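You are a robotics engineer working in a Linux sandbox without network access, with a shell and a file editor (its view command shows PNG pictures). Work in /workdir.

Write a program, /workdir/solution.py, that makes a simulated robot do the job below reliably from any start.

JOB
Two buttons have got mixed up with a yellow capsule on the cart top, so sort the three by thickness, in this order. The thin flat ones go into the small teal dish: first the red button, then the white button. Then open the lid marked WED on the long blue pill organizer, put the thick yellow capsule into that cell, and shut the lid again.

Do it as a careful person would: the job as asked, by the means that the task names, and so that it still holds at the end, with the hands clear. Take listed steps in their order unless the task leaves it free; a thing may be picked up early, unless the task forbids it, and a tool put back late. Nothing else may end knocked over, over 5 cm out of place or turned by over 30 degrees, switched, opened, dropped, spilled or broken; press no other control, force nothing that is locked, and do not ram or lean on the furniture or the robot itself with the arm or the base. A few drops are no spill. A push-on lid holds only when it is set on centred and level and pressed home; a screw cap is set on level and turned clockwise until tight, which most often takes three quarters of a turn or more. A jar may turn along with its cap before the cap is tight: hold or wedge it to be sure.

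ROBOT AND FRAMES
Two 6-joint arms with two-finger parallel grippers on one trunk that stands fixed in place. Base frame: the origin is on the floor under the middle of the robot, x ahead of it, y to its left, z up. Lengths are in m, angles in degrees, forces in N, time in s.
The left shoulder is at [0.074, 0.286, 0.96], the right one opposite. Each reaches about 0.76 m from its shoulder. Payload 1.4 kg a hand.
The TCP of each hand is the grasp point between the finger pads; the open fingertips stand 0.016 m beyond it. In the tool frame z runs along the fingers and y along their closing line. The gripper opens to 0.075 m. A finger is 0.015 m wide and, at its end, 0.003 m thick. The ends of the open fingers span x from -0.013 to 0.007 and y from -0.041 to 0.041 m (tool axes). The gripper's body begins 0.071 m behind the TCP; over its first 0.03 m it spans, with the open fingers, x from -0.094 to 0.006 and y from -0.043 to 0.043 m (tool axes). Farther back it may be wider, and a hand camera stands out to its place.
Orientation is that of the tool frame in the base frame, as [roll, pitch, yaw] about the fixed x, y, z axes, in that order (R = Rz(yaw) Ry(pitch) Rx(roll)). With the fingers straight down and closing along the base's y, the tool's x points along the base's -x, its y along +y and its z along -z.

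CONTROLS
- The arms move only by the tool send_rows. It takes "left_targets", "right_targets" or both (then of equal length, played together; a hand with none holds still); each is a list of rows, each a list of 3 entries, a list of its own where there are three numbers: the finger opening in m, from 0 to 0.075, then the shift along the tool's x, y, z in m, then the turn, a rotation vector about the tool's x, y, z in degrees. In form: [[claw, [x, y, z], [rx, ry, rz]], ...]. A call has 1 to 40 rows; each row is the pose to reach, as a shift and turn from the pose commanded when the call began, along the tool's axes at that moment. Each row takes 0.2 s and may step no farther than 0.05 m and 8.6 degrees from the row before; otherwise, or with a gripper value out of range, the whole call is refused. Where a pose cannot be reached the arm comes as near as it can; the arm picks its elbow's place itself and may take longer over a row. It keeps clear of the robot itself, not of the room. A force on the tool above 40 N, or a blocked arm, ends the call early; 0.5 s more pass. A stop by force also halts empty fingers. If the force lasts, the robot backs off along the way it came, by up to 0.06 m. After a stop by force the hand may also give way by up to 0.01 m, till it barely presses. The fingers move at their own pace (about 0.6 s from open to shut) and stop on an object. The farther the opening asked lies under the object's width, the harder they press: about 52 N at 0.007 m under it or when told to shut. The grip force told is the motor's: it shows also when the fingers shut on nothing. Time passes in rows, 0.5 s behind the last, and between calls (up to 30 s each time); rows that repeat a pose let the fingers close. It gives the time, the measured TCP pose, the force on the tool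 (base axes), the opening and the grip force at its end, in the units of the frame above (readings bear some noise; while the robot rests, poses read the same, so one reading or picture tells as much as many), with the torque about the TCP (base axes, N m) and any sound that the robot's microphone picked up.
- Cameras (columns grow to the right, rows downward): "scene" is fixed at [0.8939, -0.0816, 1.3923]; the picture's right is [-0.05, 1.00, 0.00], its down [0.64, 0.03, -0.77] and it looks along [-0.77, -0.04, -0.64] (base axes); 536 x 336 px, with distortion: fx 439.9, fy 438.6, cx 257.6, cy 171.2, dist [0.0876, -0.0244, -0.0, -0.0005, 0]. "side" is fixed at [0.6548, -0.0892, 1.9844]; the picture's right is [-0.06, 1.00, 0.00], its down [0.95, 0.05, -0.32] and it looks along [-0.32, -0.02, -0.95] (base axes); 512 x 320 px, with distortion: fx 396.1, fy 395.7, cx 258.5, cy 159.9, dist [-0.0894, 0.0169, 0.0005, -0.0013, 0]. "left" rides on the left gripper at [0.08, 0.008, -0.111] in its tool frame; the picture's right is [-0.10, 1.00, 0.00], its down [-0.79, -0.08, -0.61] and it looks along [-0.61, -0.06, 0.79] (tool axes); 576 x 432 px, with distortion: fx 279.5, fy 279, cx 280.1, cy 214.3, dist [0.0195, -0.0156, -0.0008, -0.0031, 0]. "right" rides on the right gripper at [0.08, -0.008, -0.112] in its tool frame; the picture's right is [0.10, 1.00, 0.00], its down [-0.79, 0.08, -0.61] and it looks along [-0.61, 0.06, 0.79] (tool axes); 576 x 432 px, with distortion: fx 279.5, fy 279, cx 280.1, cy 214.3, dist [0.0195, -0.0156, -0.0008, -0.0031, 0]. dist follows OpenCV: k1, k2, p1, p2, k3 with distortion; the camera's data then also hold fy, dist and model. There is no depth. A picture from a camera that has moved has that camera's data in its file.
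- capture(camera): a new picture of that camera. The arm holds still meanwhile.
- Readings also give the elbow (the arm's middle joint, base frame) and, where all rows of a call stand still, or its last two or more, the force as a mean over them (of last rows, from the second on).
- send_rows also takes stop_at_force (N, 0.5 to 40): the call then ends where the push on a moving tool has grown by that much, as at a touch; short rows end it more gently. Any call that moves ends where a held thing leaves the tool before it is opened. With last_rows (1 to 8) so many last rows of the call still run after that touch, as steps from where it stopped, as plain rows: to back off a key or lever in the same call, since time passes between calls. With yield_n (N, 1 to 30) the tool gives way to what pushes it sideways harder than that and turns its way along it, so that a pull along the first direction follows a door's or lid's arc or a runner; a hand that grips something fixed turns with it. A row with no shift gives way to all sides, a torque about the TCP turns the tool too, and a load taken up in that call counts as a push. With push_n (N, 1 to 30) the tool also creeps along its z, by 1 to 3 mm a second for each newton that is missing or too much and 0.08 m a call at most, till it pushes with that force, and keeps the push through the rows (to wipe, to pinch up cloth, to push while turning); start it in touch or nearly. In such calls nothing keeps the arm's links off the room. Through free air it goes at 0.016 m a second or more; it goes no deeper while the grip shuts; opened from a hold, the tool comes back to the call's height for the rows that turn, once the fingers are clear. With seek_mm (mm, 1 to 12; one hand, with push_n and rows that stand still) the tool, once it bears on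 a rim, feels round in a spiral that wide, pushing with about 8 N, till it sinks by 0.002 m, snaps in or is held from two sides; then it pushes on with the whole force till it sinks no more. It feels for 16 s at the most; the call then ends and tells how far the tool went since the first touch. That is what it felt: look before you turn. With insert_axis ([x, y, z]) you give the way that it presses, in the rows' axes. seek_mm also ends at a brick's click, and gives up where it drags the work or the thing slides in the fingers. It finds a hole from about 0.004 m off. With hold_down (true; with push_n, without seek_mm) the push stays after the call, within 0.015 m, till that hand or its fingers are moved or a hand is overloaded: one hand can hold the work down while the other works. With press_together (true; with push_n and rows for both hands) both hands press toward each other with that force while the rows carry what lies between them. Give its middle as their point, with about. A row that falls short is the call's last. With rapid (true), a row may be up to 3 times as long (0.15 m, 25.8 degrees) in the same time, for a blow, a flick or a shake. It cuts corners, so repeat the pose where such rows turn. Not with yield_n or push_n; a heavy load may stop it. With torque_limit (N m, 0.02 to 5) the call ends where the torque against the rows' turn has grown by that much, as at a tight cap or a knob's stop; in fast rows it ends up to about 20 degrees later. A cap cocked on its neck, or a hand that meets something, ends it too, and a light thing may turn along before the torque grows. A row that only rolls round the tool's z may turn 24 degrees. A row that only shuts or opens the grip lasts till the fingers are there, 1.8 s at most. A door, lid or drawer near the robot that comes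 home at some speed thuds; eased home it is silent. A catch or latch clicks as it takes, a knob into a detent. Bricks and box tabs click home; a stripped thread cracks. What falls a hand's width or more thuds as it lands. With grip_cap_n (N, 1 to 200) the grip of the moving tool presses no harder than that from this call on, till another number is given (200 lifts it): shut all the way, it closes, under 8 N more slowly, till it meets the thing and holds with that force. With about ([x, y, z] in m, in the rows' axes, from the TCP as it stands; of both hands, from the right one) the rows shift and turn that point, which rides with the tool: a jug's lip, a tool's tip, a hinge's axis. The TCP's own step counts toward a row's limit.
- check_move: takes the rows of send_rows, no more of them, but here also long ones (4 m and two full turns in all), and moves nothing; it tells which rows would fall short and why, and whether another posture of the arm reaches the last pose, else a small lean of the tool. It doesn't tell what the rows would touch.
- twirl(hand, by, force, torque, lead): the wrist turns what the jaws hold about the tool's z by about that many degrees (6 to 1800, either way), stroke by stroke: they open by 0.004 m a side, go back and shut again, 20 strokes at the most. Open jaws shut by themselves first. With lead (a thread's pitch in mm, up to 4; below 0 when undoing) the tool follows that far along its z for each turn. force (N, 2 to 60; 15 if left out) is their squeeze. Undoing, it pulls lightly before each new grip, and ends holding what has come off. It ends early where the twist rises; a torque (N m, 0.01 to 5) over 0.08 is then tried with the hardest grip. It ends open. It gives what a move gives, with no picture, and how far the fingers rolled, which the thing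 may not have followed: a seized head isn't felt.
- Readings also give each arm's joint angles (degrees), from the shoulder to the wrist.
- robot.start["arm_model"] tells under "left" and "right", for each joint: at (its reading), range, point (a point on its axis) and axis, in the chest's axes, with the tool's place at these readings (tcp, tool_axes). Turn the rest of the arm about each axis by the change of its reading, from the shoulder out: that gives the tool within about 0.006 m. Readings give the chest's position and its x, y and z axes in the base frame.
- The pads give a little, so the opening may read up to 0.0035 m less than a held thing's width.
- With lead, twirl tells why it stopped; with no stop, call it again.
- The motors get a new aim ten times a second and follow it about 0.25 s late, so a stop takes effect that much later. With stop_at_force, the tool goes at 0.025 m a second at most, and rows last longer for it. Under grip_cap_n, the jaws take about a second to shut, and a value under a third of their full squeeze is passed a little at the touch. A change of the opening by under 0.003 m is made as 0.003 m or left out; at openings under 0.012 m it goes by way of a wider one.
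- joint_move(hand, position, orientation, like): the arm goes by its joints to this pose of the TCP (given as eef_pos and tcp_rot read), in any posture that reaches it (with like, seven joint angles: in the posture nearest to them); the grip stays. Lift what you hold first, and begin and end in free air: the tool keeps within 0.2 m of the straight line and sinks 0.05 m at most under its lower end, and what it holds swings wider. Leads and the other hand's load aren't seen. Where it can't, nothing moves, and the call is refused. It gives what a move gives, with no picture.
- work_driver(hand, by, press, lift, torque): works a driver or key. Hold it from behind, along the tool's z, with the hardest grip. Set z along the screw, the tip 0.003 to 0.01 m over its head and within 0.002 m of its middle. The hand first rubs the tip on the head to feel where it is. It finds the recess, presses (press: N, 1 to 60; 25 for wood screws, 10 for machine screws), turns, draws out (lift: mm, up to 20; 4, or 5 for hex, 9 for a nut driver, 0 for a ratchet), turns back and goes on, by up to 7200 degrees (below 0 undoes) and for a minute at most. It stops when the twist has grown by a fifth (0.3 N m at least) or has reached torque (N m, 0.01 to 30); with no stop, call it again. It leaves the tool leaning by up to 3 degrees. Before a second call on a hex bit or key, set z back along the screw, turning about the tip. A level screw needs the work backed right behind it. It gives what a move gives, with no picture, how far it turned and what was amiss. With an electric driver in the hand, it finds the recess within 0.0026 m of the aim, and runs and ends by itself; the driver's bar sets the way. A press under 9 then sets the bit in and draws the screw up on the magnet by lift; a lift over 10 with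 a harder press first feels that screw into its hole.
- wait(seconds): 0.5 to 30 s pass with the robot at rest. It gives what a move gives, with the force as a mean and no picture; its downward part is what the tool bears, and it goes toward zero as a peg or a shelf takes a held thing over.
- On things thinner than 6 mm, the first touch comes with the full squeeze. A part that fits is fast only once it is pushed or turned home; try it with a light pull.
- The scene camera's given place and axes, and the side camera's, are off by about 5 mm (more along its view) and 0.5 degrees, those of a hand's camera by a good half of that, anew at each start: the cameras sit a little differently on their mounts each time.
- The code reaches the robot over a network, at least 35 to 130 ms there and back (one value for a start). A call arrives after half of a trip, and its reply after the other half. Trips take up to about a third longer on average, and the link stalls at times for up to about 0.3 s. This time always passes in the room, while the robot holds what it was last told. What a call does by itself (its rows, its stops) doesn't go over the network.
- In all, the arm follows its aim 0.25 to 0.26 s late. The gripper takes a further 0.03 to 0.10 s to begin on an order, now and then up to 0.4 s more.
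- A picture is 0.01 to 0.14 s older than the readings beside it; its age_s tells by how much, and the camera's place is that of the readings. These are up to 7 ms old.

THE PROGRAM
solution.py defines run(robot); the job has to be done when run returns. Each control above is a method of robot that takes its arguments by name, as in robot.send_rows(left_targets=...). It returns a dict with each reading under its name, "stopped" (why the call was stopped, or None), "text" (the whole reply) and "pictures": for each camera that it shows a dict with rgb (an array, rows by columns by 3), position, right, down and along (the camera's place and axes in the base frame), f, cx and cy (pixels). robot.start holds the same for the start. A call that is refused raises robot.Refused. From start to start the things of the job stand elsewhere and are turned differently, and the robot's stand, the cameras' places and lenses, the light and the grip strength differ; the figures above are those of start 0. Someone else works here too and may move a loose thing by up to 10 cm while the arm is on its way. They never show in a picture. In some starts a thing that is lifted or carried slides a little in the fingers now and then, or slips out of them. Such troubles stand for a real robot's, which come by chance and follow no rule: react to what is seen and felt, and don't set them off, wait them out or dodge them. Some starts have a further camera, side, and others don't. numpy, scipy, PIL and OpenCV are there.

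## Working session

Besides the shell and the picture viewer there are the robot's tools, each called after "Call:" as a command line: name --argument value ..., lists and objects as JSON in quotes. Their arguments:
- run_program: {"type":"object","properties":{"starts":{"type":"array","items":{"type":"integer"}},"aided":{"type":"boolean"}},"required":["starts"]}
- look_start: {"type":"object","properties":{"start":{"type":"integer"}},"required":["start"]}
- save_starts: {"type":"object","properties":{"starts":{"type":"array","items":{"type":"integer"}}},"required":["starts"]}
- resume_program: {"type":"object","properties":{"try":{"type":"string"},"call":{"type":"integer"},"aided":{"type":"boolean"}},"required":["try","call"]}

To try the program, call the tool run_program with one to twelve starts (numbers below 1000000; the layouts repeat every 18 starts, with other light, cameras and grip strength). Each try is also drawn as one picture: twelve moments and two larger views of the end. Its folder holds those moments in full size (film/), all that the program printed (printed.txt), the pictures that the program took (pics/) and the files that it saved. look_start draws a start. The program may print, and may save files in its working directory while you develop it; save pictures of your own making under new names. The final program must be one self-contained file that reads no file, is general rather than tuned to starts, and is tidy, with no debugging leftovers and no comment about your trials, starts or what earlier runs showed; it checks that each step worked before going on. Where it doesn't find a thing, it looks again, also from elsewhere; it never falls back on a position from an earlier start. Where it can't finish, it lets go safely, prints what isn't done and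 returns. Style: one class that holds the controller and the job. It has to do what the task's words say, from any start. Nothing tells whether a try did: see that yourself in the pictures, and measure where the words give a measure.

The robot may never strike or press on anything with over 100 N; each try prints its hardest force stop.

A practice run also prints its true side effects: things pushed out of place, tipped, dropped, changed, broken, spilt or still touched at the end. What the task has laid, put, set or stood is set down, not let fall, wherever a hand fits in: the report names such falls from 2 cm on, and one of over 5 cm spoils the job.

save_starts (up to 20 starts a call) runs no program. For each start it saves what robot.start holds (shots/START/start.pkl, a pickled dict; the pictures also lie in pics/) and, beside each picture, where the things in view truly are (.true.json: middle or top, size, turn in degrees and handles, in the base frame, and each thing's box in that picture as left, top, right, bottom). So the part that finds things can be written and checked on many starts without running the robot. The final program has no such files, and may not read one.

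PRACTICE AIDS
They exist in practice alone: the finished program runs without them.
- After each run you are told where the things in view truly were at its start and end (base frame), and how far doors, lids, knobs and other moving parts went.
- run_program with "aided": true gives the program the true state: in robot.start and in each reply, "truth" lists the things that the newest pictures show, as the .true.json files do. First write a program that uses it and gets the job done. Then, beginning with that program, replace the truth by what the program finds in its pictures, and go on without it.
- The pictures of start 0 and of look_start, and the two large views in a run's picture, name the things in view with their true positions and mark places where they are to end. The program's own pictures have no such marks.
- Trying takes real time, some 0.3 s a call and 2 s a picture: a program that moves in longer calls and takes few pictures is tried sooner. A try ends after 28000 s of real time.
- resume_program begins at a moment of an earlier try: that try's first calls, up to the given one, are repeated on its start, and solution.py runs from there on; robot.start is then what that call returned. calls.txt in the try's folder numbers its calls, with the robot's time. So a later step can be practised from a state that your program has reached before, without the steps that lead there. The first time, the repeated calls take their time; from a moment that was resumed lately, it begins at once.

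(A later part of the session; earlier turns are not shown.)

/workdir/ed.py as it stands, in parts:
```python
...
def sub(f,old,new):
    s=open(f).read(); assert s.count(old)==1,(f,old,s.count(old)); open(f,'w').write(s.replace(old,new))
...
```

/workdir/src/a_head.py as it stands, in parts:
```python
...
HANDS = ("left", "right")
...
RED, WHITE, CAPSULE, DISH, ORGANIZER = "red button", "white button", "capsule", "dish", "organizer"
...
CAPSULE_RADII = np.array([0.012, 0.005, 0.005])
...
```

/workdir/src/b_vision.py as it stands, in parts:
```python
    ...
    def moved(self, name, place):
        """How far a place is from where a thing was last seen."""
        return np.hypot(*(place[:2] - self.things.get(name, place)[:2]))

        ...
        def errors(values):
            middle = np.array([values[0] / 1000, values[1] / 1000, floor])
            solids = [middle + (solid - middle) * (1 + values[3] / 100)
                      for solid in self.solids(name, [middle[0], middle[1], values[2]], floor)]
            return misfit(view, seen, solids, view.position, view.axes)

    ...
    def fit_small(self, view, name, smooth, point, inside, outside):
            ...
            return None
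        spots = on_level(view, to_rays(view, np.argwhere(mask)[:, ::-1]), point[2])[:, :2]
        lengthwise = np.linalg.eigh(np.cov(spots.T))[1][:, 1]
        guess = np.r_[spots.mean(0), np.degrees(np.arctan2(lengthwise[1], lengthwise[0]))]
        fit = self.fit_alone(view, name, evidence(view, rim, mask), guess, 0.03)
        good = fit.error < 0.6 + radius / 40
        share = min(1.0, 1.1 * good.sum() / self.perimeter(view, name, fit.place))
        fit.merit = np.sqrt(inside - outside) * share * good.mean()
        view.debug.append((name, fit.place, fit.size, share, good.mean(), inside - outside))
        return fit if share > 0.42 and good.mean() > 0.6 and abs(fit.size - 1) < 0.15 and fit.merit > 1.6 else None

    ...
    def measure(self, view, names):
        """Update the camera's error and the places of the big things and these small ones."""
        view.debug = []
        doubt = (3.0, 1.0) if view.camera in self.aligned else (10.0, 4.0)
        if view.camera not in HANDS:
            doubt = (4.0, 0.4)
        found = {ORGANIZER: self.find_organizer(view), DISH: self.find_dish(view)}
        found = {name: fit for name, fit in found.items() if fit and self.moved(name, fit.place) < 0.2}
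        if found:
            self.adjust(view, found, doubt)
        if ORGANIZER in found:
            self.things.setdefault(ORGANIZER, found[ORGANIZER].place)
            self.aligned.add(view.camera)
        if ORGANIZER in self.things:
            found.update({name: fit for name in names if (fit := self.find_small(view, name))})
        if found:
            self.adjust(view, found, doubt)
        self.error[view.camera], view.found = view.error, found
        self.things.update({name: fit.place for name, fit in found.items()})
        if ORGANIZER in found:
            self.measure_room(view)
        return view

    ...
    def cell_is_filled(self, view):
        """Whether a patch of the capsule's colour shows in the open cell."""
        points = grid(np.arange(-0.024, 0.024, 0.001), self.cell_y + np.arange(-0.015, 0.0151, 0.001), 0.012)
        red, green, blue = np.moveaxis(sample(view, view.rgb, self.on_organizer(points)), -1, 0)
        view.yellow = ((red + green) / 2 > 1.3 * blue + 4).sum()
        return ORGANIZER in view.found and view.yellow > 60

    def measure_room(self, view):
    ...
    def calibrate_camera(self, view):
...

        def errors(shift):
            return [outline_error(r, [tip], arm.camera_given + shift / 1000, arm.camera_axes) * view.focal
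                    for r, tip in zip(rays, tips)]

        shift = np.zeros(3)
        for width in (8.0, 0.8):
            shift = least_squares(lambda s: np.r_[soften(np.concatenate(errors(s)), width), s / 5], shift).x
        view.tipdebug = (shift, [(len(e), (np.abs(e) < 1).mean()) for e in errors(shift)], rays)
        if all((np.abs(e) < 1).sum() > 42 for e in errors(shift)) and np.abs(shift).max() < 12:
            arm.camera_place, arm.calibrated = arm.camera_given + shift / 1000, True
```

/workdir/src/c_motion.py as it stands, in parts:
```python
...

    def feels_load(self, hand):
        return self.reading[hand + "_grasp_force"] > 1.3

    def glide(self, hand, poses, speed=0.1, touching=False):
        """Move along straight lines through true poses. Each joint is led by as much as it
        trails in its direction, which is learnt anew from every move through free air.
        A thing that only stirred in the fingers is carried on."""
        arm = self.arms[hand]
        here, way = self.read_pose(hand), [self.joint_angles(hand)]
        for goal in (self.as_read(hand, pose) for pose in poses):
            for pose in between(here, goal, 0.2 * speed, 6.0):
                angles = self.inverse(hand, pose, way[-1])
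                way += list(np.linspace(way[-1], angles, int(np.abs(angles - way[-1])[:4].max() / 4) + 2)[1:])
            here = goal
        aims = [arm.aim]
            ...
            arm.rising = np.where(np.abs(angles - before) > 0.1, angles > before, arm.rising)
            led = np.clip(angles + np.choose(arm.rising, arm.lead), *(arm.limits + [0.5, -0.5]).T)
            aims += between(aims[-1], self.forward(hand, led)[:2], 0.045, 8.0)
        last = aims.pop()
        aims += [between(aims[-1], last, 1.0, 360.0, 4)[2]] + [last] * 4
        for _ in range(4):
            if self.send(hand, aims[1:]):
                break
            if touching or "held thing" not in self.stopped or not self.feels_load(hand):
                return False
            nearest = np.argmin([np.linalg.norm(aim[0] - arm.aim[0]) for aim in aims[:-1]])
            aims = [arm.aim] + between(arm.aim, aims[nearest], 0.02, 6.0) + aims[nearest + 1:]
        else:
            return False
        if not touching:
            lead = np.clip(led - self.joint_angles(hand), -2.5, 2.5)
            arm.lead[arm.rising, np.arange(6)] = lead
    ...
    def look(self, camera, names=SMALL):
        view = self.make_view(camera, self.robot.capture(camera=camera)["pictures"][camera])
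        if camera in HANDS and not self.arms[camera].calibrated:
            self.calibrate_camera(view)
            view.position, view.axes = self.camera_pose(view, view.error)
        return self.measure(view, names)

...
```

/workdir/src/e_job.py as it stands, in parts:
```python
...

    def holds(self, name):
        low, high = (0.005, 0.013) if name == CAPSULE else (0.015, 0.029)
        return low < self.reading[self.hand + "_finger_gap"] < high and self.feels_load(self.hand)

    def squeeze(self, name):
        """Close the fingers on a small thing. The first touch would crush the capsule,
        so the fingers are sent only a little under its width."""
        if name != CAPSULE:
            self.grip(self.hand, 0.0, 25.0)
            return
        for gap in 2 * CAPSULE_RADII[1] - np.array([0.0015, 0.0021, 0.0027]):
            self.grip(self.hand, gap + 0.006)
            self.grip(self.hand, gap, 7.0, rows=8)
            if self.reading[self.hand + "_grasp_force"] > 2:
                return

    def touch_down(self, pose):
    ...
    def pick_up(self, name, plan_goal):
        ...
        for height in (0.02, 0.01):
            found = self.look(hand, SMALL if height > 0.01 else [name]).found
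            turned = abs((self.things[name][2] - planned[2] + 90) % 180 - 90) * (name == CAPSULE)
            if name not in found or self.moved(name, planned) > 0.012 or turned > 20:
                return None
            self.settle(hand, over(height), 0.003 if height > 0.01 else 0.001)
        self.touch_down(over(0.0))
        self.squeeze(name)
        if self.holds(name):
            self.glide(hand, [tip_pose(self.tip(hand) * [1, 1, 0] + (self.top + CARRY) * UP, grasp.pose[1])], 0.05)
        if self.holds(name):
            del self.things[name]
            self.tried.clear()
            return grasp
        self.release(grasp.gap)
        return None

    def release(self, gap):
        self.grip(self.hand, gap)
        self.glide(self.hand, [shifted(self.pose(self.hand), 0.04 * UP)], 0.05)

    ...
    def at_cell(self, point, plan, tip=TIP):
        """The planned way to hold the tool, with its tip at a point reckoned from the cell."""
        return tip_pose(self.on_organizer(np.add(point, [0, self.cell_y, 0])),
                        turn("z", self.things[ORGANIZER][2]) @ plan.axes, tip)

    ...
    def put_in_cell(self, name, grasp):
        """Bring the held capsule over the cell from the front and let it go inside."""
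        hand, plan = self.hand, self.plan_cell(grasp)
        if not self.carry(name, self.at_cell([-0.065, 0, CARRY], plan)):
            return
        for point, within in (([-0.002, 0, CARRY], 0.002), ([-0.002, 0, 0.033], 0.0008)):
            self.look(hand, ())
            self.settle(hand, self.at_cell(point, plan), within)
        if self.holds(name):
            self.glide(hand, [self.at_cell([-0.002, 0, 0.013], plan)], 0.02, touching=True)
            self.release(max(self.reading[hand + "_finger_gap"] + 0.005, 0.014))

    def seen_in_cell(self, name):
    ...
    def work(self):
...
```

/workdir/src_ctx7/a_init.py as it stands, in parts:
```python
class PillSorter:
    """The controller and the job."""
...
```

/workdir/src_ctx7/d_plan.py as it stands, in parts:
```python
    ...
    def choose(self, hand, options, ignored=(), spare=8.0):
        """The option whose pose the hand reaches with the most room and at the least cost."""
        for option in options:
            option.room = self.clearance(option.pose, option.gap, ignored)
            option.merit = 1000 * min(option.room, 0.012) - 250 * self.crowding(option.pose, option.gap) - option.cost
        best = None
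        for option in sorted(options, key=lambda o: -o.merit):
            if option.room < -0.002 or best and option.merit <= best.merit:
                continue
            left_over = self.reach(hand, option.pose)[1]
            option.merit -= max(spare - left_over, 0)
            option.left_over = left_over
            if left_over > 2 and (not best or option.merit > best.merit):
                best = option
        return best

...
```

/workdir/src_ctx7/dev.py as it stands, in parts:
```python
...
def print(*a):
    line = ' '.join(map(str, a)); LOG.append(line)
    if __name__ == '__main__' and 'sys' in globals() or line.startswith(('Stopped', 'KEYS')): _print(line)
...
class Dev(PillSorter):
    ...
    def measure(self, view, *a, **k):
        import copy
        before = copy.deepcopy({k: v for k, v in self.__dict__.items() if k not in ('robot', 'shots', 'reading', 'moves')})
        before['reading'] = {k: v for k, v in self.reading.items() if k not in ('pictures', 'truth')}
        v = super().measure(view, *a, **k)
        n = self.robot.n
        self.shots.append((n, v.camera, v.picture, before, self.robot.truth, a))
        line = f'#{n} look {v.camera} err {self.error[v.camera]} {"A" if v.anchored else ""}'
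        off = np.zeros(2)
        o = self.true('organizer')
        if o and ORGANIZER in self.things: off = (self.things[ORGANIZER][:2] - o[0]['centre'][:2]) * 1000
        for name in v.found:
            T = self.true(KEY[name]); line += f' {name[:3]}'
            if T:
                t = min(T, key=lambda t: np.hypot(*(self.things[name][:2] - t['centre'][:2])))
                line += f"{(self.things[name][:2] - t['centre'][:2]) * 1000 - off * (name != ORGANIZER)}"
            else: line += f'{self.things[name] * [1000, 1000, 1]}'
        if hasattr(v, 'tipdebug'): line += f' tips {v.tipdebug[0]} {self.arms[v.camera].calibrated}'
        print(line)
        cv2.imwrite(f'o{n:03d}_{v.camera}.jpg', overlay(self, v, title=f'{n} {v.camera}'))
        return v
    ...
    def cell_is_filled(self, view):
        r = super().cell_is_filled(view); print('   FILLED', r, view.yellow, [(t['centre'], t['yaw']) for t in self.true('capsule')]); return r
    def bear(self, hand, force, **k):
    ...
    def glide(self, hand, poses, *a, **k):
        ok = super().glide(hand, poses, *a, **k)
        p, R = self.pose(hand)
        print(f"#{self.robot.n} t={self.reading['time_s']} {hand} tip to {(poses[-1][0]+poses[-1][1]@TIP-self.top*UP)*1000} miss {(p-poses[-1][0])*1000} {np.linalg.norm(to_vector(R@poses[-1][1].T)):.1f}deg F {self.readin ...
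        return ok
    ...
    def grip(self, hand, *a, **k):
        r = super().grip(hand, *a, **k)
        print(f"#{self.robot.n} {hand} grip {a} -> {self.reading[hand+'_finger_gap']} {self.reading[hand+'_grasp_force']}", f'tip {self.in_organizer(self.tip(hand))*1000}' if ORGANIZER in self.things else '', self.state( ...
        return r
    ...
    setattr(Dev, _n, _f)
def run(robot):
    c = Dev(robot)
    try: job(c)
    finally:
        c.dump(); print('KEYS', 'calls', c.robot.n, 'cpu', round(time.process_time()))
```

Call:
resume_program --try "035_start19" --call 121

```text
start 19: the program ran to its end; ended at 530 s after 144 calls; force stops 0; side effects: capsule1 broken; capsule1 is still touched; picture: runs/043_start19/film.png
truly, at the start (base frame, m): coat button middle [0.393, 0.035, 0.802], turned 26.0 degrees; pill dish middle [0.548, -0.111, 0.81], turned 45.0 degrees; coat button middle [0.356, -0.113, 0.802], turned -94.0 degrees; morning pill organizer wednesday lid middle [0.465, 0.106, 0.826], turned to -0.0 degrees (shut 0.0, open 110.0); fish oil capsule middle [0.385, 0.109, 0.805], turned -159.0 degrees; morning pill organizer wednesday cell top [0.47, 0.106, 0.804], turned -90.0 degrees; microwave power dial middle [0.383, 0.37, 1.04], turned to 180.0 degrees (shut 0.0, open 180.0); morning pill organizer tuesday lid middle [0.465, 0.142, 0.826], turned to -0.0 degrees (shut 0.0, open 110.0); morning pill organizer monday lid middle [0.465, 0.177, 0.826], turned to -0.0 degrees (shut 0.0, open 110.0); microwave timer middle [0.383, 0.37, 0.93], turned to 0.0 degrees (shut 0.0, open 200.0); morning pill organizer sunday lid middle [0.465, 0.213, 0.826], turned to -0.0 degrees (shut 0.0, open 110.0); morning pill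 organizer thursday lid middle [0.465, 0.07, 0.826], turned to -0.0 degrees (shut 0.0, open 110.0); morning pill organizer middle [0.47, 0.106, 0.812], turned -90.0 degrees; morning pill organizer friday lid middle [0.465, 0.034, 0.826], turned to -0.0 degrees (shut 0.0, open 110.0); morning pill organizer saturday lid middle [0.465, -0.001, 0.826], turned to -0.0 degrees (shut 0.0, open 110.0); cart leaf bracket middle [0.339, 0.384, 0.733], turned to 0.0 degrees (shut 0.0, open 90.0)
truly, at the end (base frame, m): coat button middle [0.573, -0.111, 0.807], turned 26.0 degrees; pill dish middle [0.549, -0.111, 0.81], turned 45.0 degrees; coat button middle [0.537, -0.11, 0.807], turned -99.0 degrees; morning pill organizer wednesday lid middle [0.512, 0.105, 0.855], turned to 110.0 degrees (shut 0.0, open 110.0); fish oil capsule middle [0.386, 0.11, 0.805], turned -155.0 degrees; morning pill organizer wednesday cell top [0.475, 0.106, 0.804], turned -92.0 degrees; morning pill organizer middle [0.475, 0.106, 0.812], turned -92.0 degrees; morning pill organizer tuesday lid middle [0.471, 0.142, 0.826], turned to -0.0 degrees (shut 0.0, open 110.0); morning pill organizer thursday lid middle [0.469, 0.07, 0.826], turned to -0.0 degrees (shut 0.0, open 110.0); morning pill organizer monday lid middle [0.472, 0.178, 0.826], turned to -0.0 degrees (shut 0.0, open 110.0); morning pill organizer friday lid middle [0.468, 0.035, 0.826], turned to -0.0 degrees (shut 0.0, open 110.0); morning pill organizer sunday lid middle [0.473, 0.213, 0.826], turned to -0.0 degrees (shut 0.0, open 110.0); morning pill organizer saturday lid middle [0.467, -0.001, 0.826], turned to -0.0 degrees (shut 0.0, open 110.0); microwave timer middle [0.383, 0.37, 0.93], turned to 0.0 degrees (shut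 0.0, open 200.0); cart leaf bracket middle [0.339, 0.384, 0.733], turned to 0.0 degrees (shut 0.0, open 90.0); microwave power dial middle [0.383, 0.37, 1.04], turned to 180.0 degrees (shut 0.0, open 180.0)
truly, parts that move: morning pill organizer wednesday lid turns from 0 (shut) to 110 (open) degrees: -0 at the start, -0 to 110 on the way, 110 at the end; microwave power dial turns from 0 (shut) to 180 (open) degrees: 180 at the start, 180 to 180 on the way, 180 at the end; morning pill organizer tuesday lid turns from 0 (shut) to 110 (open) degrees: -0 at the start, -0 to -0 on the way, -0 at the end; morning pill organizer monday lid turns from 0 (shut) to 110 (open) degrees: -0 at the start, -0 to -0 on the way, -0 at the end; microwave timer turns from 0 (shut) to 200 (open) degrees: 0 at the start, 0 to 0 on the way, 0 at the end; morning pill organizer sunday lid turns from 0 (shut) to 110 (open) degrees: -0 at the start, -0 to -0 on the way, -0 at the end; morning pill organizer thursday lid turns from 0 (shut) to 110 (open) degrees: -0 at the start, -0 to -0 on the way, -0 at the end; morning pill organizer friday lid turns from 0 (shut) to 110 (open) degrees: -0 at the start, -0 to -0 on the way, -0 at the end
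9.2/2.3
8.9/2.6
9.6 9.2 8.3/0.7 8.7 9.3 8.5 9.0 8.1/1.3 8.3/0.9 8.5 7.3/0.8 8.5 7.2/0.4 8.4
8.9 9.6 9.2 8.3 8.5 8.9 7.9 7.6 9.2 8.3 8.3 8.5 7.3 6.9/1.5
9.7 9.6 9.3 8.5 9.2 8.1 8.3 8.4 8.9 7.6 7.5/0.4 7.0/0.9 8.1 8.1
7.9 8.1 8.1 8.3 8.4 8.7 7.3 8.9 7.6 7.3/0.5 8.5 7.3/0.8 8.5 7.0/1.0
8.3 8.4 8.9 9.5 8.9 7.8 7.6 7.3/0.9 8.5 7.3 8.5 7.3/0.6 8.5 7.2/0.6
```

```bash
cd /workdir && rm -rf src_ctx8 && cp -r src src_ctx8 && cat ed.py && cat > /tmp/e1.py <<'EOF'
from ed import *
sub(J, '''    def holds(self, name):
        low, high = (0.005, 0.013) if name == CAPSULE else (0.015, 0.029)
        return low < self.reading[self.hand + "_finger_gap"] < high and self.feels_load(self.hand)
''', '''    def holds(self, name):
        """Whether the fingers are closed on a thing. The grip on the capsule may be too light to be felt."""
        gap, force = self.reading[self.hand + "_finger_gap"], self.reading[self.hand + "_grasp_force"]
        return 0.005 < gap < 0.013 if name == CAPSULE else 0.015 < gap < 0.029 and force > 1.3
''')
sub(J, '''        """Close the fingers on a small thing. The first touch would crush the capsule,
        so the fingers are sent only a little under its width."""
        if name != CAPSULE:
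            self.grip(self.hand, 0.0, 25.0)
            return
        for gap in 2 * CAPSULE_RADII[1] - np.array([0.0015, 0.0021, 0.0027]):
            self.grip(self.hand, gap + 0.006)
            self.grip(self.hand, gap, 7.0, rows=8)
            if self.reading[self.hand + "_grasp_force"] > 2:
                return
''', '''        """Close the fingers on a small thing. Shutting them would crush the capsule, so they are
        sent only a little under its width, anew till they come to rest with a light grip."""
        if name != CAPSULE:
            self.grip(self.hand, 0.0, 25.0)
            return
        for attempt in range(8):
            gap = 2 * CAPSULE_RADII[1] - 0.0014 - 0.00007 * attempt
            self.grip(self.hand, gap + 0.006 + 0.0006 * (attempt % 3))
            self.grip(self.hand, gap, 7.0, rows=8)
            if self.holds(name) and self.reading[self.hand + "_grasp_force"] > (0.55 if attempt else 1.0):
                return
''')
sub(J, '''        if self.holds(name):
            del self.things[name]
            self.tried.clear()
            return grasp
''', '''        if self.holds(name) and not self.left_behind(name):
            del self.things[name]
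            self.tried.clear()
            return grasp
''')
sub(J, '''    def release(self, gap):''', '''    def left_behind(self, name):
        place = self.things[name]
        return name in self.look(self.hand, [name]).found and self.moved(name, place) < 0.015

    def release(self, gap):''')
sub(J, '''        if self.holds(name):
            self.glide(hand, [self.at_cell([-0.002, 0, 0.013], plan)], 0.02, touching=True)
            self.release(max(self.reading[hand + "_finger_gap"] + 0.005, 0.014))
''', '''        self.glide(hand, [self.at_cell([-0.002, 0, 0.013], plan)], 0.02, touching=True)
        self.release(max(self.reading[hand + "_finger_gap"] + 0.005, 0.014))
''')
sub(M, '''    def feels_load(self, hand):
        return self.reading[hand + "_grasp_force"] > 1.3

''', '')
sub(M, '''            if touching or "held thing" not in self.stopped or not self.feels_load(hand):''', '''            if touching or "held thing" not in self.stopped:''')
sub(M, '''        A thing that only stirred in the fingers is carried on."""''', '''        A move that is stopped by a thing stirring in the fingers is taken up again."""''')
sub(V, '''        view.debug.append((name, fit.place, fit.size, share, good.mean(), inside - outside))
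''', '')
sub(V, '''        view.debug = []
''', '')
sub(V, '''        view.yellow = ((red + green) / 2 > 1.3 * blue + 4).sum()
        return ORGANIZER in view.found and view.yellow > 60
''', '''        return ORGANIZER in view.found and ((red + green) / 2 > 1.3 * blue + 4).sum() > 60
''')
sub(V, '''        view.tipdebug = (shift, [(len(e), (np.abs(e) < 1).mean()) for e in errors(shift)], rays)
''', '')
sub(P, '''            option.left_over = left_over
''', '')
sub(D, '''print('   FILLED', r, view.yellow, ''', '''print('   FILLED', r, ''')
sub(D, '''        if hasattr(v, 'tipdebug'): line += f' tips {v.tipdebug[0]} {self.arms[v.camera].calibrated}'
''', '''        if v.camera in HANDS and not self.arms[v.camera].calibrated: line += ' UNCAL'
''')
open('src/z_tail.py', 'w').write('''

def run(robot):
    PillSorter(robot).work()
''')
EOF
PYTHONPATH=. python3 /tmp/e1.py && grep -n "feels_load\|debug" src/*.py; ./build.sh src/dev.py exp/all.py; wc -l solution.py
```

```text
H,I,V,M,P,J,D=['src/'+f for f in 'a_head.py a_init.py b_vision.py c_motion.py d_plan.py e_job.py dev.py'.split()]
def sub(f,old,new):
    s=open(f).read(); assert s.count(old)==1,(f,old,s.count(old)); open(f,'w').write(s.replace(old,new))
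def span(f,a,b,new):
    s=open(f).read(); assert s.count(a)==1,(a,s.count(a)); i=s.index(a); j=s.index(b,i) if b else len(s); open(f,'w').write(s[:i]+new+s[j:])
src/dev.py:19:    R=[f.seen[0] for f in v.found.values()]+list(getattr(v,'tipdebug',[0,0,[]])[2])
1456 solution.py
```

```bash
cd /workdir && sed -i 's/return 0.005 < gap < 0.013 if name/return 0.005 < gap < 0.0115 if name/' src/e_job.py && ./build.sh src/dev.py exp/all.py
```

```text
(no output)
```

Call:
run_program --starts '[20,21,22,23,24,25,26,29,31,32,34,35]' --aided true

```text
start 20: the program ran to its end; ended at 507 s after 212 calls; force stops 0; side effects: none; picture: runs/044_start20/film.png
truly, at the start (base frame, m): coat button middle [0.358, 0.008, 0.802], turned 146.0 degrees; pill dish middle [0.53, -0.174, 0.81], turned -15.0 degrees; coat button middle [0.396, -0.026, 0.802], turned -31.0 degrees; morning pill organizer wednesday lid middle [0.465, 0.059, 0.826], turned to -0.0 degrees (shut 0.0, open 110.0); fish oil capsule middle [0.412, 0.038, 0.805], turned -66.0 degrees; morning pill organizer wednesday cell top [0.47, 0.059, 0.804], turned -90.0 degrees; microwave power dial middle [0.383, 0.32, 1.04], turned to 180.0 degrees (shut 0.0, open 180.0); microwave timer middle [0.383, 0.32, 0.93], turned to 0.0 degrees (shut 0.0, open 200.0); morning pill organizer saturday lid middle [0.465, -0.048, 0.826], turned to -0.0 degrees (shut 0.0, open 110.0); morning pill organizer friday lid middle [0.465, -0.013, 0.826], turned to -0.0 degrees (shut 0.0, open 110.0); morning pill organizer tuesday lid middle [0.465, 0.095, 0.826], turned to -0.0 degrees (shut 0.0, open 110.0); morning pill organizer monday lid middle [0.465, 0.13, 0.826], turned to -0.0 degrees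 (shut 0.0, open 110.0); morning pill organizer sunday lid middle [0.465, 0.166, 0.826], turned to -0.0 degrees (shut 0.0, open 110.0); morning pill organizer thursday lid middle [0.465, 0.023, 0.826], turned to -0.0 degrees (shut 0.0, open 110.0); morning pill organizer middle [0.47, 0.059, 0.812], turned -90.0 degrees; cart leaf bracket middle [0.339, 0.334, 0.733], turned to 0.0 degrees (shut 0.0, open 90.0)
truly, at the end (base frame, m): coat button middle [0.515, -0.176, 0.807], turned 146.0 degrees; pill dish middle [0.53, -0.174, 0.81], turned -15.0 degrees; coat button middle [0.552, -0.174, 0.807], turned -30.0 degrees; morning pill organizer wednesday lid middle [0.474, 0.06, 0.826], turned to -0.0 degrees (shut 0.0, open 110.0); morning pill organizer wednesday cell top [0.479, 0.06, 0.804], turned -92.0 degrees; microwave timer middle [0.383, 0.32, 0.93], turned to 0.0 degrees (shut 0.0, open 200.0); microwave power dial middle [0.383, 0.32, 1.04], turned to 180.0 degrees (shut 0.0, open 180.0); cart leaf bracket middle [0.339, 0.334, 0.733], turned to 0.0 degrees (shut 0.0, open 90.0); morning pill organizer sunday lid middle [0.478, 0.167, 0.826], turned to -0.0 degrees (shut 0.0, open 110.0); morning pill organizer monday lid middle [0.477, 0.131, 0.826], turned to -0.0 degrees (shut 0.0, open 110.0); morning pill organizer tuesday lid middle [0.475, 0.096, 0.826], turned to -0.0 degrees (shut 0.0, open 110.0); morning pill organizer middle [0.479, 0.06, 0.812], turned -92.0 degrees; microwave door middle [0.403, 0.576, 0.972], turned to 0.0 degrees (shut 0.0, open 100.0); morning pill organizer thursday lid middle [0.473, 0.024, 0.826], turned to -0.0 degrees (shut 0.0, open 110.0); morning pill organizer saturday lid middle [0.47, -0.047, 0.826], turned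 to -0.0 degrees (shut 0.0, open 110.0); utensil carousel turntable middle [0.5, 0.468, 1.148], turned to 0.0 degrees (shut 0.0, open 360.0)
truly, parts that move: morning pill organizer wednesday lid turns from 0 (shut) to 110 (open) degrees: -0 at the start, -0 to 108.5 on the way, -0 at the end; microwave power dial turns from 0 (shut) to 180 (open) degrees: 180 at the start, 180 to 180 on the way, 180 at the end; microwave timer turns from 0 (shut) to 200 (open) degrees: 0 at the start, 0 to 0 on the way, 0 at the end; morning pill organizer saturday lid turns from 0 (shut) to 110 (open) degrees: -0 at the start, -0 to -0 on the way, -0 at the end; morning pill organizer friday lid turns from 0 (shut) to 110 (open) degrees: -0 at the start, -0 to -0 on the way, -0 at the end; morning pill organizer tuesday lid turns from 0 (shut) to 110 (open) degrees: -0 at the start, -0 to -0 on the way, -0 at the end; morning pill organizer monday lid turns from 0 (shut) to 110 (open) degrees: -0 at the start, -0 to -0 on the way, -0 at the end; morning pill organizer sunday lid turns from 0 (shut) to 110 (open) degrees: -0 at the start, -0 to -0 on the way, -0 at the end
KEYS calls 212 cpu 51

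start 21: the program ran to its end; ended at 451 s after 192 calls; force stops 0; side effects: none; picture: runs/044_start21/film.png
truly, at the start (base frame, m): coat button middle [0.396, -0.053, 0.802], turned 56.0 degrees; pill dish middle [0.516, -0.195, 0.81], turned 124.0 degrees; coat button middle [0.39, -0.109, 0.802], turned 119.0 degrees; morning pill organizer wednesday lid middle [0.495, 0.02, 0.826], turned to -0.0 degrees (shut 0.0, open 110.0); fish oil capsule middle [0.437, 0.009, 0.805], turned 26.0 degrees; morning pill organizer wednesday cell top [0.5, 0.02, 0.804], turned -90.0 degrees; morning pill organizer saturday lid middle [0.495, -0.087, 0.826], turned to -0.0 degrees (shut 0.0, open 110.0); morning pill organizer friday lid middle [0.495, -0.052, 0.826], turned to -0.0 degrees (shut 0.0, open 110.0); microwave power dial middle [0.383, 0.32, 1.04], turned to 180.0 degrees (shut 0.0, open 180.0); microwave timer middle [0.383, 0.32, 0.93], turned to 0.0 degrees (shut 0.0, open 200.0); morning pill organizer thursday lid middle [0.495, -0.016, 0.826], turned to -0.0 degrees (shut 0.0, open 110.0); morning pill organizer tuesday lid middle [0.495, 0.056, 0.826], turned to -0.0 degrees (shut 0.0, open 110.0); morning pill organizer monday lid middle [0.495, 0.091, 0.826], turned to -0.0 degrees (shut 0.0, open 110.0); morning pill organizer sunday lid middle [0.495, 0.127, 0.826], turned to -0.0 degrees (shut 0.0, open 110.0); morning pill organizer middle [0.5, 0.02, 0.812], turned -90.0 degrees; cart leaf bracket middle [0.339, 0.334, 0.733], turned to 0.0 degrees (shut 0.0, open 90.0)
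truly, at the end (base frame, m): coat button middle [0.497, -0.198, 0.807], turned 55.0 degrees; pill dish middle [0.517, -0.198, 0.81], turned 124.0 degrees; coat button middle [0.535, -0.198, 0.807], turned 117.0 degrees; morning pill organizer wednesday lid middle [0.5, 0.02, 0.826], turned to -0.0 degrees (shut 0.0, open 110.0); morning pill organizer wednesday cell top [0.505, 0.02, 0.804], turned -91.0 degrees; microwave power dial middle [0.383, 0.32, 1.04], turned to 180.0 degrees (shut 0.0, open 180.0); cart leaf bracket middle [0.339, 0.334, 0.733], turned to 0.0 degrees (shut 0.0, open 90.0); morning pill organizer sunday lid middle [0.502, 0.128, 0.826], turned to -0.0 degrees (shut 0.0, open 110.0); microwave door middle [0.403, 0.576, 0.972], turned to 0.0 degrees (shut 0.0, open 100.0); morning pill organizer saturday lid middle [0.497, -0.087, 0.826], turned to -0.0 degrees (shut 0.0, open 110.0); morning pill organizer monday lid middle [0.501, 0.092, 0.826], turned to -0.0 degrees (shut 0.0, open 110.0); utensil carousel turntable middle [0.5, 0.468, 1.148], turned to 0.0 degrees (shut 0.0, open 360.0); morning pill organizer tuesday lid middle [0.5, 0.056, 0.826], turned to -0.0 degrees (shut 0.0, open 110.0); morning pill organizer friday lid middle [0.498, -0.051, 0.826], turned to -0.0 degrees (shut 0.0, open 110.0); morning pill organizer thursday lid middle [0.499, -0.015, 0.826], turned to -0.0 degrees (shut 0.0, open 110.0); microwave middle [0.591, 0.52, 0.967], turned -90.0 degrees
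truly, parts that move: morning pill organizer wednesday lid turns from 0 (shut) to 110 (open) degrees: -0 at the start, -0 to 107.6 on the way, -0 at the end; morning pill organizer saturday lid turns from 0 (shut) to 110 (open) degrees: -0 at the start, -0 to -0 on the way, -0 at the end; morning pill organizer friday lid turns from 0 (shut) to 110 (open) degrees: -0 at the start, -0 to -0 on the way, -0 at the end; microwave power dial turns from 0 (shut) to 180 (open) degrees: 180 at the start, 180 to 180 on the way, 180 at the end; microwave timer turns from 0 (shut) to 200 (open) degrees: 0 at the start, 0 to 0 on the way, 0 at the end; morning pill organizer thursday lid turns from 0 (shut) to 110 (open) degrees: -0 at the start, -0 to -0 on the way, -0 at the end; morning pill organizer tuesday lid turns from 0 (shut) to 110 (open) degrees: -0 at the start, -0 to -0 on the way, -0 at the end; morning pill organizer monday lid turns from 0 (shut) to 110 (open) degrees: -0 at the start, -0 to -0 on the way, -0 at the end
KEYS calls 192 cpu 48

start 22: the program ran to its end; ended at 409 s after 176 calls; force stops 0; side effects: none; picture: runs/044_start22/film.png
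truly, at the start (base frame, m): coat button middle [0.382, 0.037, 0.802], turned 128.0 degrees; pill dish middle [0.52, -0.092, 0.81], turned 125.0 degrees; coat button middle [0.371, -0.108, 0.802], turned 115.0 degrees; morning pill organizer wednesday lid middle [0.465, 0.117, 0.826], turned to -0.0 degrees (shut 0.0, open 110.0); fish oil capsule middle [0.391, 0.086, 0.805], turned 164.0 degrees; morning pill organizer wednesday cell top [0.47, 0.117, 0.804], turned -90.0 degrees; microwave power dial middle [0.383, 0.37, 1.04], turned to 180.0 degrees (shut 0.0, open 180.0); microwave timer middle [0.383, 0.37, 0.93], turned to 0.0 degrees (shut 0.0, open 200.0); morning pill organizer monday lid middle [0.465, 0.188, 0.826], turned to -0.0 degrees (shut 0.0, open 110.0); morning pill organizer tuesday lid middle [0.465, 0.153, 0.826], turned to -0.0 degrees (shut 0.0, open 110.0); morning pill organizer sunday lid middle [0.465, 0.224, 0.826], turned to -0.0 degrees (shut 0.0, open 110.0); morning pill organizer thursday lid middle [0.465, 0.081, 0.826], turned to -0.0 degrees (shut 0.0, open 110.0); morning pill organizer middle [0.47, 0.117, 0.812], turned -90.0 degrees; morning pill organizer friday lid middle [0.465, 0.045, 0.826], turned to -0.0 degrees (shut 0.0, open 110.0); morning pill organizer saturday lid middle [0.465, 0.01, 0.826], turned to -0.0 degrees (shut 0.0, open 110.0); cart leaf bracket middle [0.339, 0.384, 0.733], turned to 0.0 degrees (shut 0.0, open 90.0)
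truly, at the end (base frame, m): coat button middle [0.505, -0.094, 0.807], turned 128.0 degrees; pill dish middle [0.52, -0.092, 0.81], turned 125.0 degrees; coat button middle [0.542, -0.092, 0.807], turned 114.0 degrees; morning pill organizer wednesday lid middle [0.471, 0.119, 0.826], turned to -0.0 degrees (shut 0.0, open 110.0); fish oil capsule middle [0.479, 0.118, 0.809], turned 175.0 degrees; morning pill organizer wednesday cell top [0.476, 0.119, 0.804], turned -91.0 degrees; microwave timer middle [0.383, 0.37, 0.93], turned to 0.0 degrees (shut 0.0, open 200.0); microwave power dial middle [0.383, 0.37, 1.04], turned to 180.0 degrees (shut 0.0, open 180.0); morning pill organizer sunday lid middle [0.473, 0.226, 0.826], turned to -0.0 degrees (shut 0.0, open 110.0); morning pill organizer monday lid middle [0.473, 0.19, 0.826], turned to -0.0 degrees (shut 0.0, open 110.0); cart leaf bracket middle [0.339, 0.384, 0.733], turned to 0.0 degrees (shut 0.0, open 90.0); morning pill organizer tuesday lid middle [0.472, 0.154, 0.826], turned to -0.0 degrees (shut 0.0, open 110.0); morning pill organizer middle [0.476, 0.119, 0.812], turned -91.0 degrees; morning pill organizer thursday lid middle [0.47, 0.083, 0.826], turned to -0.0 degrees (shut 0.0, open 110.0); morning pill organizer friday lid middle [0.469, 0.047, 0.826], turned to -0.0 degrees (shut 0.0, open 110.0); morning pill organizer saturday lid middle [0.469, 0.012, 0.826], turned to -0.0 degrees (shut 0.0, open 110.0)
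truly, parts that move: morning pill organizer wednesday lid turns from 0 (shut) to 110 (open) degrees: -0 at the start, -0 to 105.6 on the way, -0 at the end; microwave power dial turns from 0 (shut) to 180 (open) degrees: 180 at the start, 180 to 180 on the way, 180 at the end; microwave timer turns from 0 (shut) to 200 (open) degrees: 0 at the start, 0 to 0 on the way, 0 at the end; morning pill organizer monday lid turns from 0 (shut) to 110 (open) degrees: -0 at the start, -0 to -0 on the way, -0 at the end; morning pill organizer tuesday lid turns from 0 (shut) to 110 (open) degrees: -0 at the start, -0 to -0 on the way, -0 at the end; morning pill organizer sunday lid turns from 0 (shut) to 110 (open) degrees: -0 at the start, -0 to -0 on the way, -0 at the end; morning pill organizer thursday lid turns from 0 (shut) to 110 (open) degrees: -0 at the start, -0 to -0 on the way, -0 at the end; morning pill organizer friday lid turns from 0 (shut) to 110 (open) degrees: -0 at the start, -0 to -0 on the way, -0 at the end
KEYS calls 176 cpu 44

start 23: the program ran to its end; ended at 429 s after 187 calls; force stops 0; side effects: none; picture: runs/044_start23/film.png
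truly, at the start (base frame, m): coat button middle [0.387, 0.073, 0.802], turned 9.0 degrees; pill dish middle [0.442, -0.182, 0.81], turned 144.0 degrees; coat button middle [0.37, -0.028, 0.802], turned 84.0 degrees; morning pill organizer wednesday lid middle [0.465, 0.1, 0.826], turned to -0.0 degrees (shut 0.0, open 110.0); fish oil capsule middle [0.364, 0.133, 0.805], turned 146.0 degrees; morning pill organizer wednesday cell top [0.47, 0.1, 0.804], turned -90.0 degrees; microwave power dial middle [0.383, 0.32, 1.04], turned to 180.0 degrees (shut 0.0, open 180.0); microwave timer middle [0.383, 0.32, 0.93], turned to 0.0 degrees (shut 0.0, open 200.0); morning pill organizer monday lid middle [0.465, 0.171, 0.826], turned to -0.0 degrees (shut 0.0, open 110.0); morning pill organizer sunday lid middle [0.465, 0.207, 0.826], turned to -0.0 degrees (shut 0.0, open 110.0); morning pill organizer tuesday lid middle [0.465, 0.136, 0.826], turned to -0.0 degrees (shut 0.0, open 110.0); morning pill organizer thursday lid middle [0.465, 0.064, 0.826], turned to -0.0 degrees (shut 0.0, open 110.0); morning pill organizer middle [0.47, 0.1, 0.812], turned -90.0 degrees; morning pill organizer saturday lid middle [0.465, -0.007, 0.826], turned to -0.0 degrees (shut 0.0, open 110.0); morning pill organizer friday lid middle [0.465, 0.028, 0.826], turned to -0.0 degrees (shut 0.0, open 110.0); cart leaf bracket middle [0.339, 0.334, 0.733], turned to 0.0 degrees (shut 0.0, open 90.0)
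truly, at the end (base frame, m): coat button middle [0.425, -0.184, 0.807], turned 9.0 degrees; pill dish middle [0.442, -0.182, 0.81], turned 144.0 degrees; coat button middle [0.466, -0.177, 0.807], turned 54.0 degrees; morning pill organizer wednesday lid middle [0.47, 0.101, 0.826], turned to -0.0 degrees (shut 0.0, open 110.0); fish oil capsule middle [0.486, 0.097, 0.808], turned 119.0 degrees; morning pill organizer wednesday cell top [0.475, 0.101, 0.804], turned -91.0 degrees; morning pill organizer sunday lid middle [0.473, 0.208, 0.826], turned to -0.0 degrees (shut 0.0, open 110.0); morning pill organizer monday lid middle [0.472, 0.172, 0.826], turned to -0.0 degrees (shut 0.0, open 110.0); cart leaf bracket middle [0.339, 0.334, 0.733], turned to 0.0 degrees (shut 0.0, open 90.0); morning pill organizer tuesday lid middle [0.471, 0.137, 0.826], turned to -0.0 degrees (shut 0.0, open 110.0); morning pill organizer middle [0.475, 0.101, 0.812], turned -91.0 degrees; morning pill organizer thursday lid middle [0.469, 0.065, 0.826], turned to -0.0 degrees (shut 0.0, open 110.0); morning pill organizer friday lid middle [0.469, 0.029, 0.826], turned to -0.0 degrees (shut 0.0, open 110.0); morning pill organizer saturday lid middle [0.468, -0.006, 0.826], turned to -0.0 degrees (shut 0.0, open 110.0); microwave door middle [0.403, 0.576, 0.972], turned to 0.0 degrees (shut 0.0, open 100.0); utensil carousel turntable middle [0.5, 0.468, 1.148], turned to 0.0 degrees (shut 0.0, open 360.0)
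truly, parts that move: morning pill organizer wednesday lid turns from 0 (shut) to 110 (open) degrees: -0 at the start, -0 to 107.8 on the way, -0 at the end; microwave power dial turns from 0 (shut) to 180 (open) degrees: 180 at the start, 180 to 180 on the way, 180 at the end; microwave timer turns from 0 (shut) to 200 (open) degrees: 0 at the start, 0 to 0 on the way, 0 at the end; morning pill organizer monday lid turns from 0 (shut) to 110 (open) degrees: -0 at the start, -0 to -0 on the way, -0 at the end; morning pill organizer sunday lid turns from 0 (shut) to 110 (open) degrees: -0 at the start, -0 to -0 on the way, -0 at the end; morning pill organizer tuesday lid turns from 0 (shut) to 110 (open) degrees: -0 at the start, -0 to -0 on the way, -0 at the end; morning pill organizer thursday lid turns from 0 (shut) to 110 (open) degrees: -0 at the start, -0 to -0 on the way, -0 at the end; morning pill organizer saturday lid turns from 0 (shut) to 110 (open) degrees: -0 at the start, -0 to -0 on the way, -0 at the end
KEYS calls 187 cpu 43

start 24: the program ran to its end; ended at 422 s after 177 calls; force stops 0; side effects: none; picture: runs/044_start24/film.png
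truly, at the start (base frame, m): coat button middle [0.419, 0.125, 0.802], turned 87.0 degrees; pill dish middle [0.422, -0.028, 0.81], turned -53.0 degrees; coat button middle [0.412, 0.085, 0.802], turned -154.0 degrees; morning pill organizer wednesday lid middle [0.465, 0.197, 0.826], turned to -0.0 degrees (shut 0.0, open 110.0); fish oil capsule middle [0.375, 0.273, 0.805], turned -150.0 degrees; morning pill organizer wednesday cell top [0.47, 0.197, 0.804], turned -90.0 degrees; microwave power dial middle [0.383, 0.42, 1.04], turned to 180.0 degrees (shut 0.0, open 180.0); microwave timer middle [0.383, 0.42, 0.93], turned to 0.0 degrees (shut 0.0, open 200.0); morning pill organizer monday lid middle [0.465, 0.268, 0.826], turned to -0.0 degrees (shut 0.0, open 110.0); morning pill organizer tuesday lid middle [0.465, 0.233, 0.826], turned to -0.0 degrees (shut 0.0, open 110.0); morning pill organizer sunday lid middle [0.465, 0.304, 0.826], turned to -0.0 degrees (shut 0.0, open 110.0); morning pill organizer thursday lid middle [0.465, 0.161, 0.826], turned to -0.0 degrees (shut 0.0, open 110.0); morning pill organizer middle [0.47, 0.197, 0.812], turned -90.0 degrees; morning pill organizer friday lid middle [0.465, 0.125, 0.826], turned to -0.0 degrees (shut 0.0, open 110.0); morning pill organizer saturday lid middle [0.465, 0.09, 0.826], turned to -0.0 degrees (shut 0.0, open 110.0); cart leaf bracket middle [0.339, 0.434, 0.733], turned to 0.0 degrees (shut 0.0, open 90.0)
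truly, at the end (base frame, m): coat button middle [0.439, -0.029, 0.807], turned 86.0 degrees; pill dish middle [0.423, -0.029, 0.81], turned -53.0 degrees; coat button middle [0.407, -0.028, 0.807], turned -153.0 degrees; morning pill organizer wednesday lid middle [0.47, 0.199, 0.826], turned to -0.0 degrees (shut 0.0, open 110.0); fish oil capsule middle [0.474, 0.194, 0.809], turned 164.0 degrees; morning pill organizer wednesday cell top [0.475, 0.199, 0.804], turned -91.0 degrees; microwave timer middle [0.383, 0.42, 0.93], turned to 0.0 degrees (shut 0.0, open 200.0); morning pill organizer monday lid middle [0.471, 0.27, 0.826], turned to -0.0 degrees (shut 0.0, open 110.0); morning pill organizer sunday lid middle [0.472, 0.306, 0.826], turned to -0.0 degrees (shut 0.0, open 110.0); morning pill organizer tuesday lid middle [0.471, 0.234, 0.826], turned to -0.0 degrees (shut 0.0, open 110.0); morning pill organizer thursday lid middle [0.469, 0.163, 0.826], turned to -0.0 degrees (shut 0.0, open 110.0); morning pill organizer middle [0.475, 0.199, 0.812], turned -91.0 degrees; cart leaf bracket middle [0.339, 0.434, 0.733], turned to 0.0 degrees (shut 0.0, open 90.0); morning pill organizer friday lid middle [0.469, 0.127, 0.826], turned to -0.0 degrees (shut 0.0, open 110.0); morning pill organizer saturday lid middle [0.468, 0.092, 0.826], turned to -0.0 degrees (shut 0.0, open 110.0); utensil carousel turntable middle [0.5, 0.568, 1.148], turned to 0.0 degrees (shut 0.0, open 360.0)
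truly, parts that move: morning pill organizer wednesday lid turns from 0 (shut) to 110 (open) degrees: -0 at the start, -0 to 103.6 on the way, -0 at the end; microwave power dial turns from 0 (shut) to 180 (open) degrees: 180 at the start, 180 to 180 on the way, 180 at the end; microwave timer turns from 0 (shut) to 200 (open) degrees: 0 at the start, 0 to 0 on the way, 0 at the end; morning pill organizer monday lid turns from 0 (shut) to 110 (open) degrees: -0 at the start, -0 to -0 on the way, -0 at the end; morning pill organizer tuesday lid turns from 0 (shut) to 110 (open) degrees: -0 at the start, -0 to -0 on the way, -0 at the end; morning pill organizer sunday lid turns from 0 (shut) to 110 (open) degrees: -0 at the start, -0 to -0 on the way, -0 at the end; morning pill organizer thursday lid turns from 0 (shut) to 110 (open) degrees: -0 at the start, -0 to -0 on the way, -0 at the end; morning pill organizer friday lid turns from 0 (shut) to 110 (open) degrees: -0 at the start, -0 to -0 on the way, -0 at the end
KEYS calls 177 cpu 40

start 25: the program ran to its end; ended at 417 s after 171 calls; force stops 0; side effects: none; picture: runs/044_start25/film.png
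truly, at the start (base frame, m): coat button middle [0.376, 0.009, 0.802], turned 1.0 degrees; pill dish middle [0.506, -0.164, 0.81], turned 165.0 degrees; coat button middle [0.393, -0.073, 0.802], turned -55.0 degrees; morning pill organizer wednesday lid middle [0.493, 0.07, 0.826], turned to -0.0 degrees (shut 0.0, open 110.0); fish oil capsule middle [0.386, 0.18, 0.805], turned 166.0 degrees; morning pill organizer wednesday cell top [0.498, 0.07, 0.804], turned -90.0 degrees; microwave power dial middle [0.383, 0.37, 1.04], turned to 180.0 degrees (shut 0.0, open 180.0); microwave timer middle [0.383, 0.37, 0.93], turned to 0.0 degrees (shut 0.0, open 200.0); morning pill organizer tuesday lid middle [0.493, 0.106, 0.826], turned to -0.0 degrees (shut 0.0, open 110.0); morning pill organizer monday lid middle [0.493, 0.141, 0.826], turned to -0.0 degrees (shut 0.0, open 110.0); morning pill organizer sunday lid middle [0.493, 0.177, 0.826], turned to -0.0 degrees (shut 0.0, open 110.0); morning pill organizer thursday lid middle [0.493, 0.034, 0.826], turned to -0.0 degrees (shut 0.0, open 110.0); morning pill organizer saturday lid middle [0.493, -0.037, 0.826], turned to -0.0 degrees (shut 0.0, open 110.0); morning pill organizer middle [0.498, 0.07, 0.812], turned -90.0 degrees; morning pill organizer friday lid middle [0.493, -0.002, 0.826], turned to -0.0 degrees (shut 0.0, open 110.0); cart leaf bracket middle [0.339, 0.384, 0.733], turned to 0.0 degrees (shut 0.0, open 90.0)
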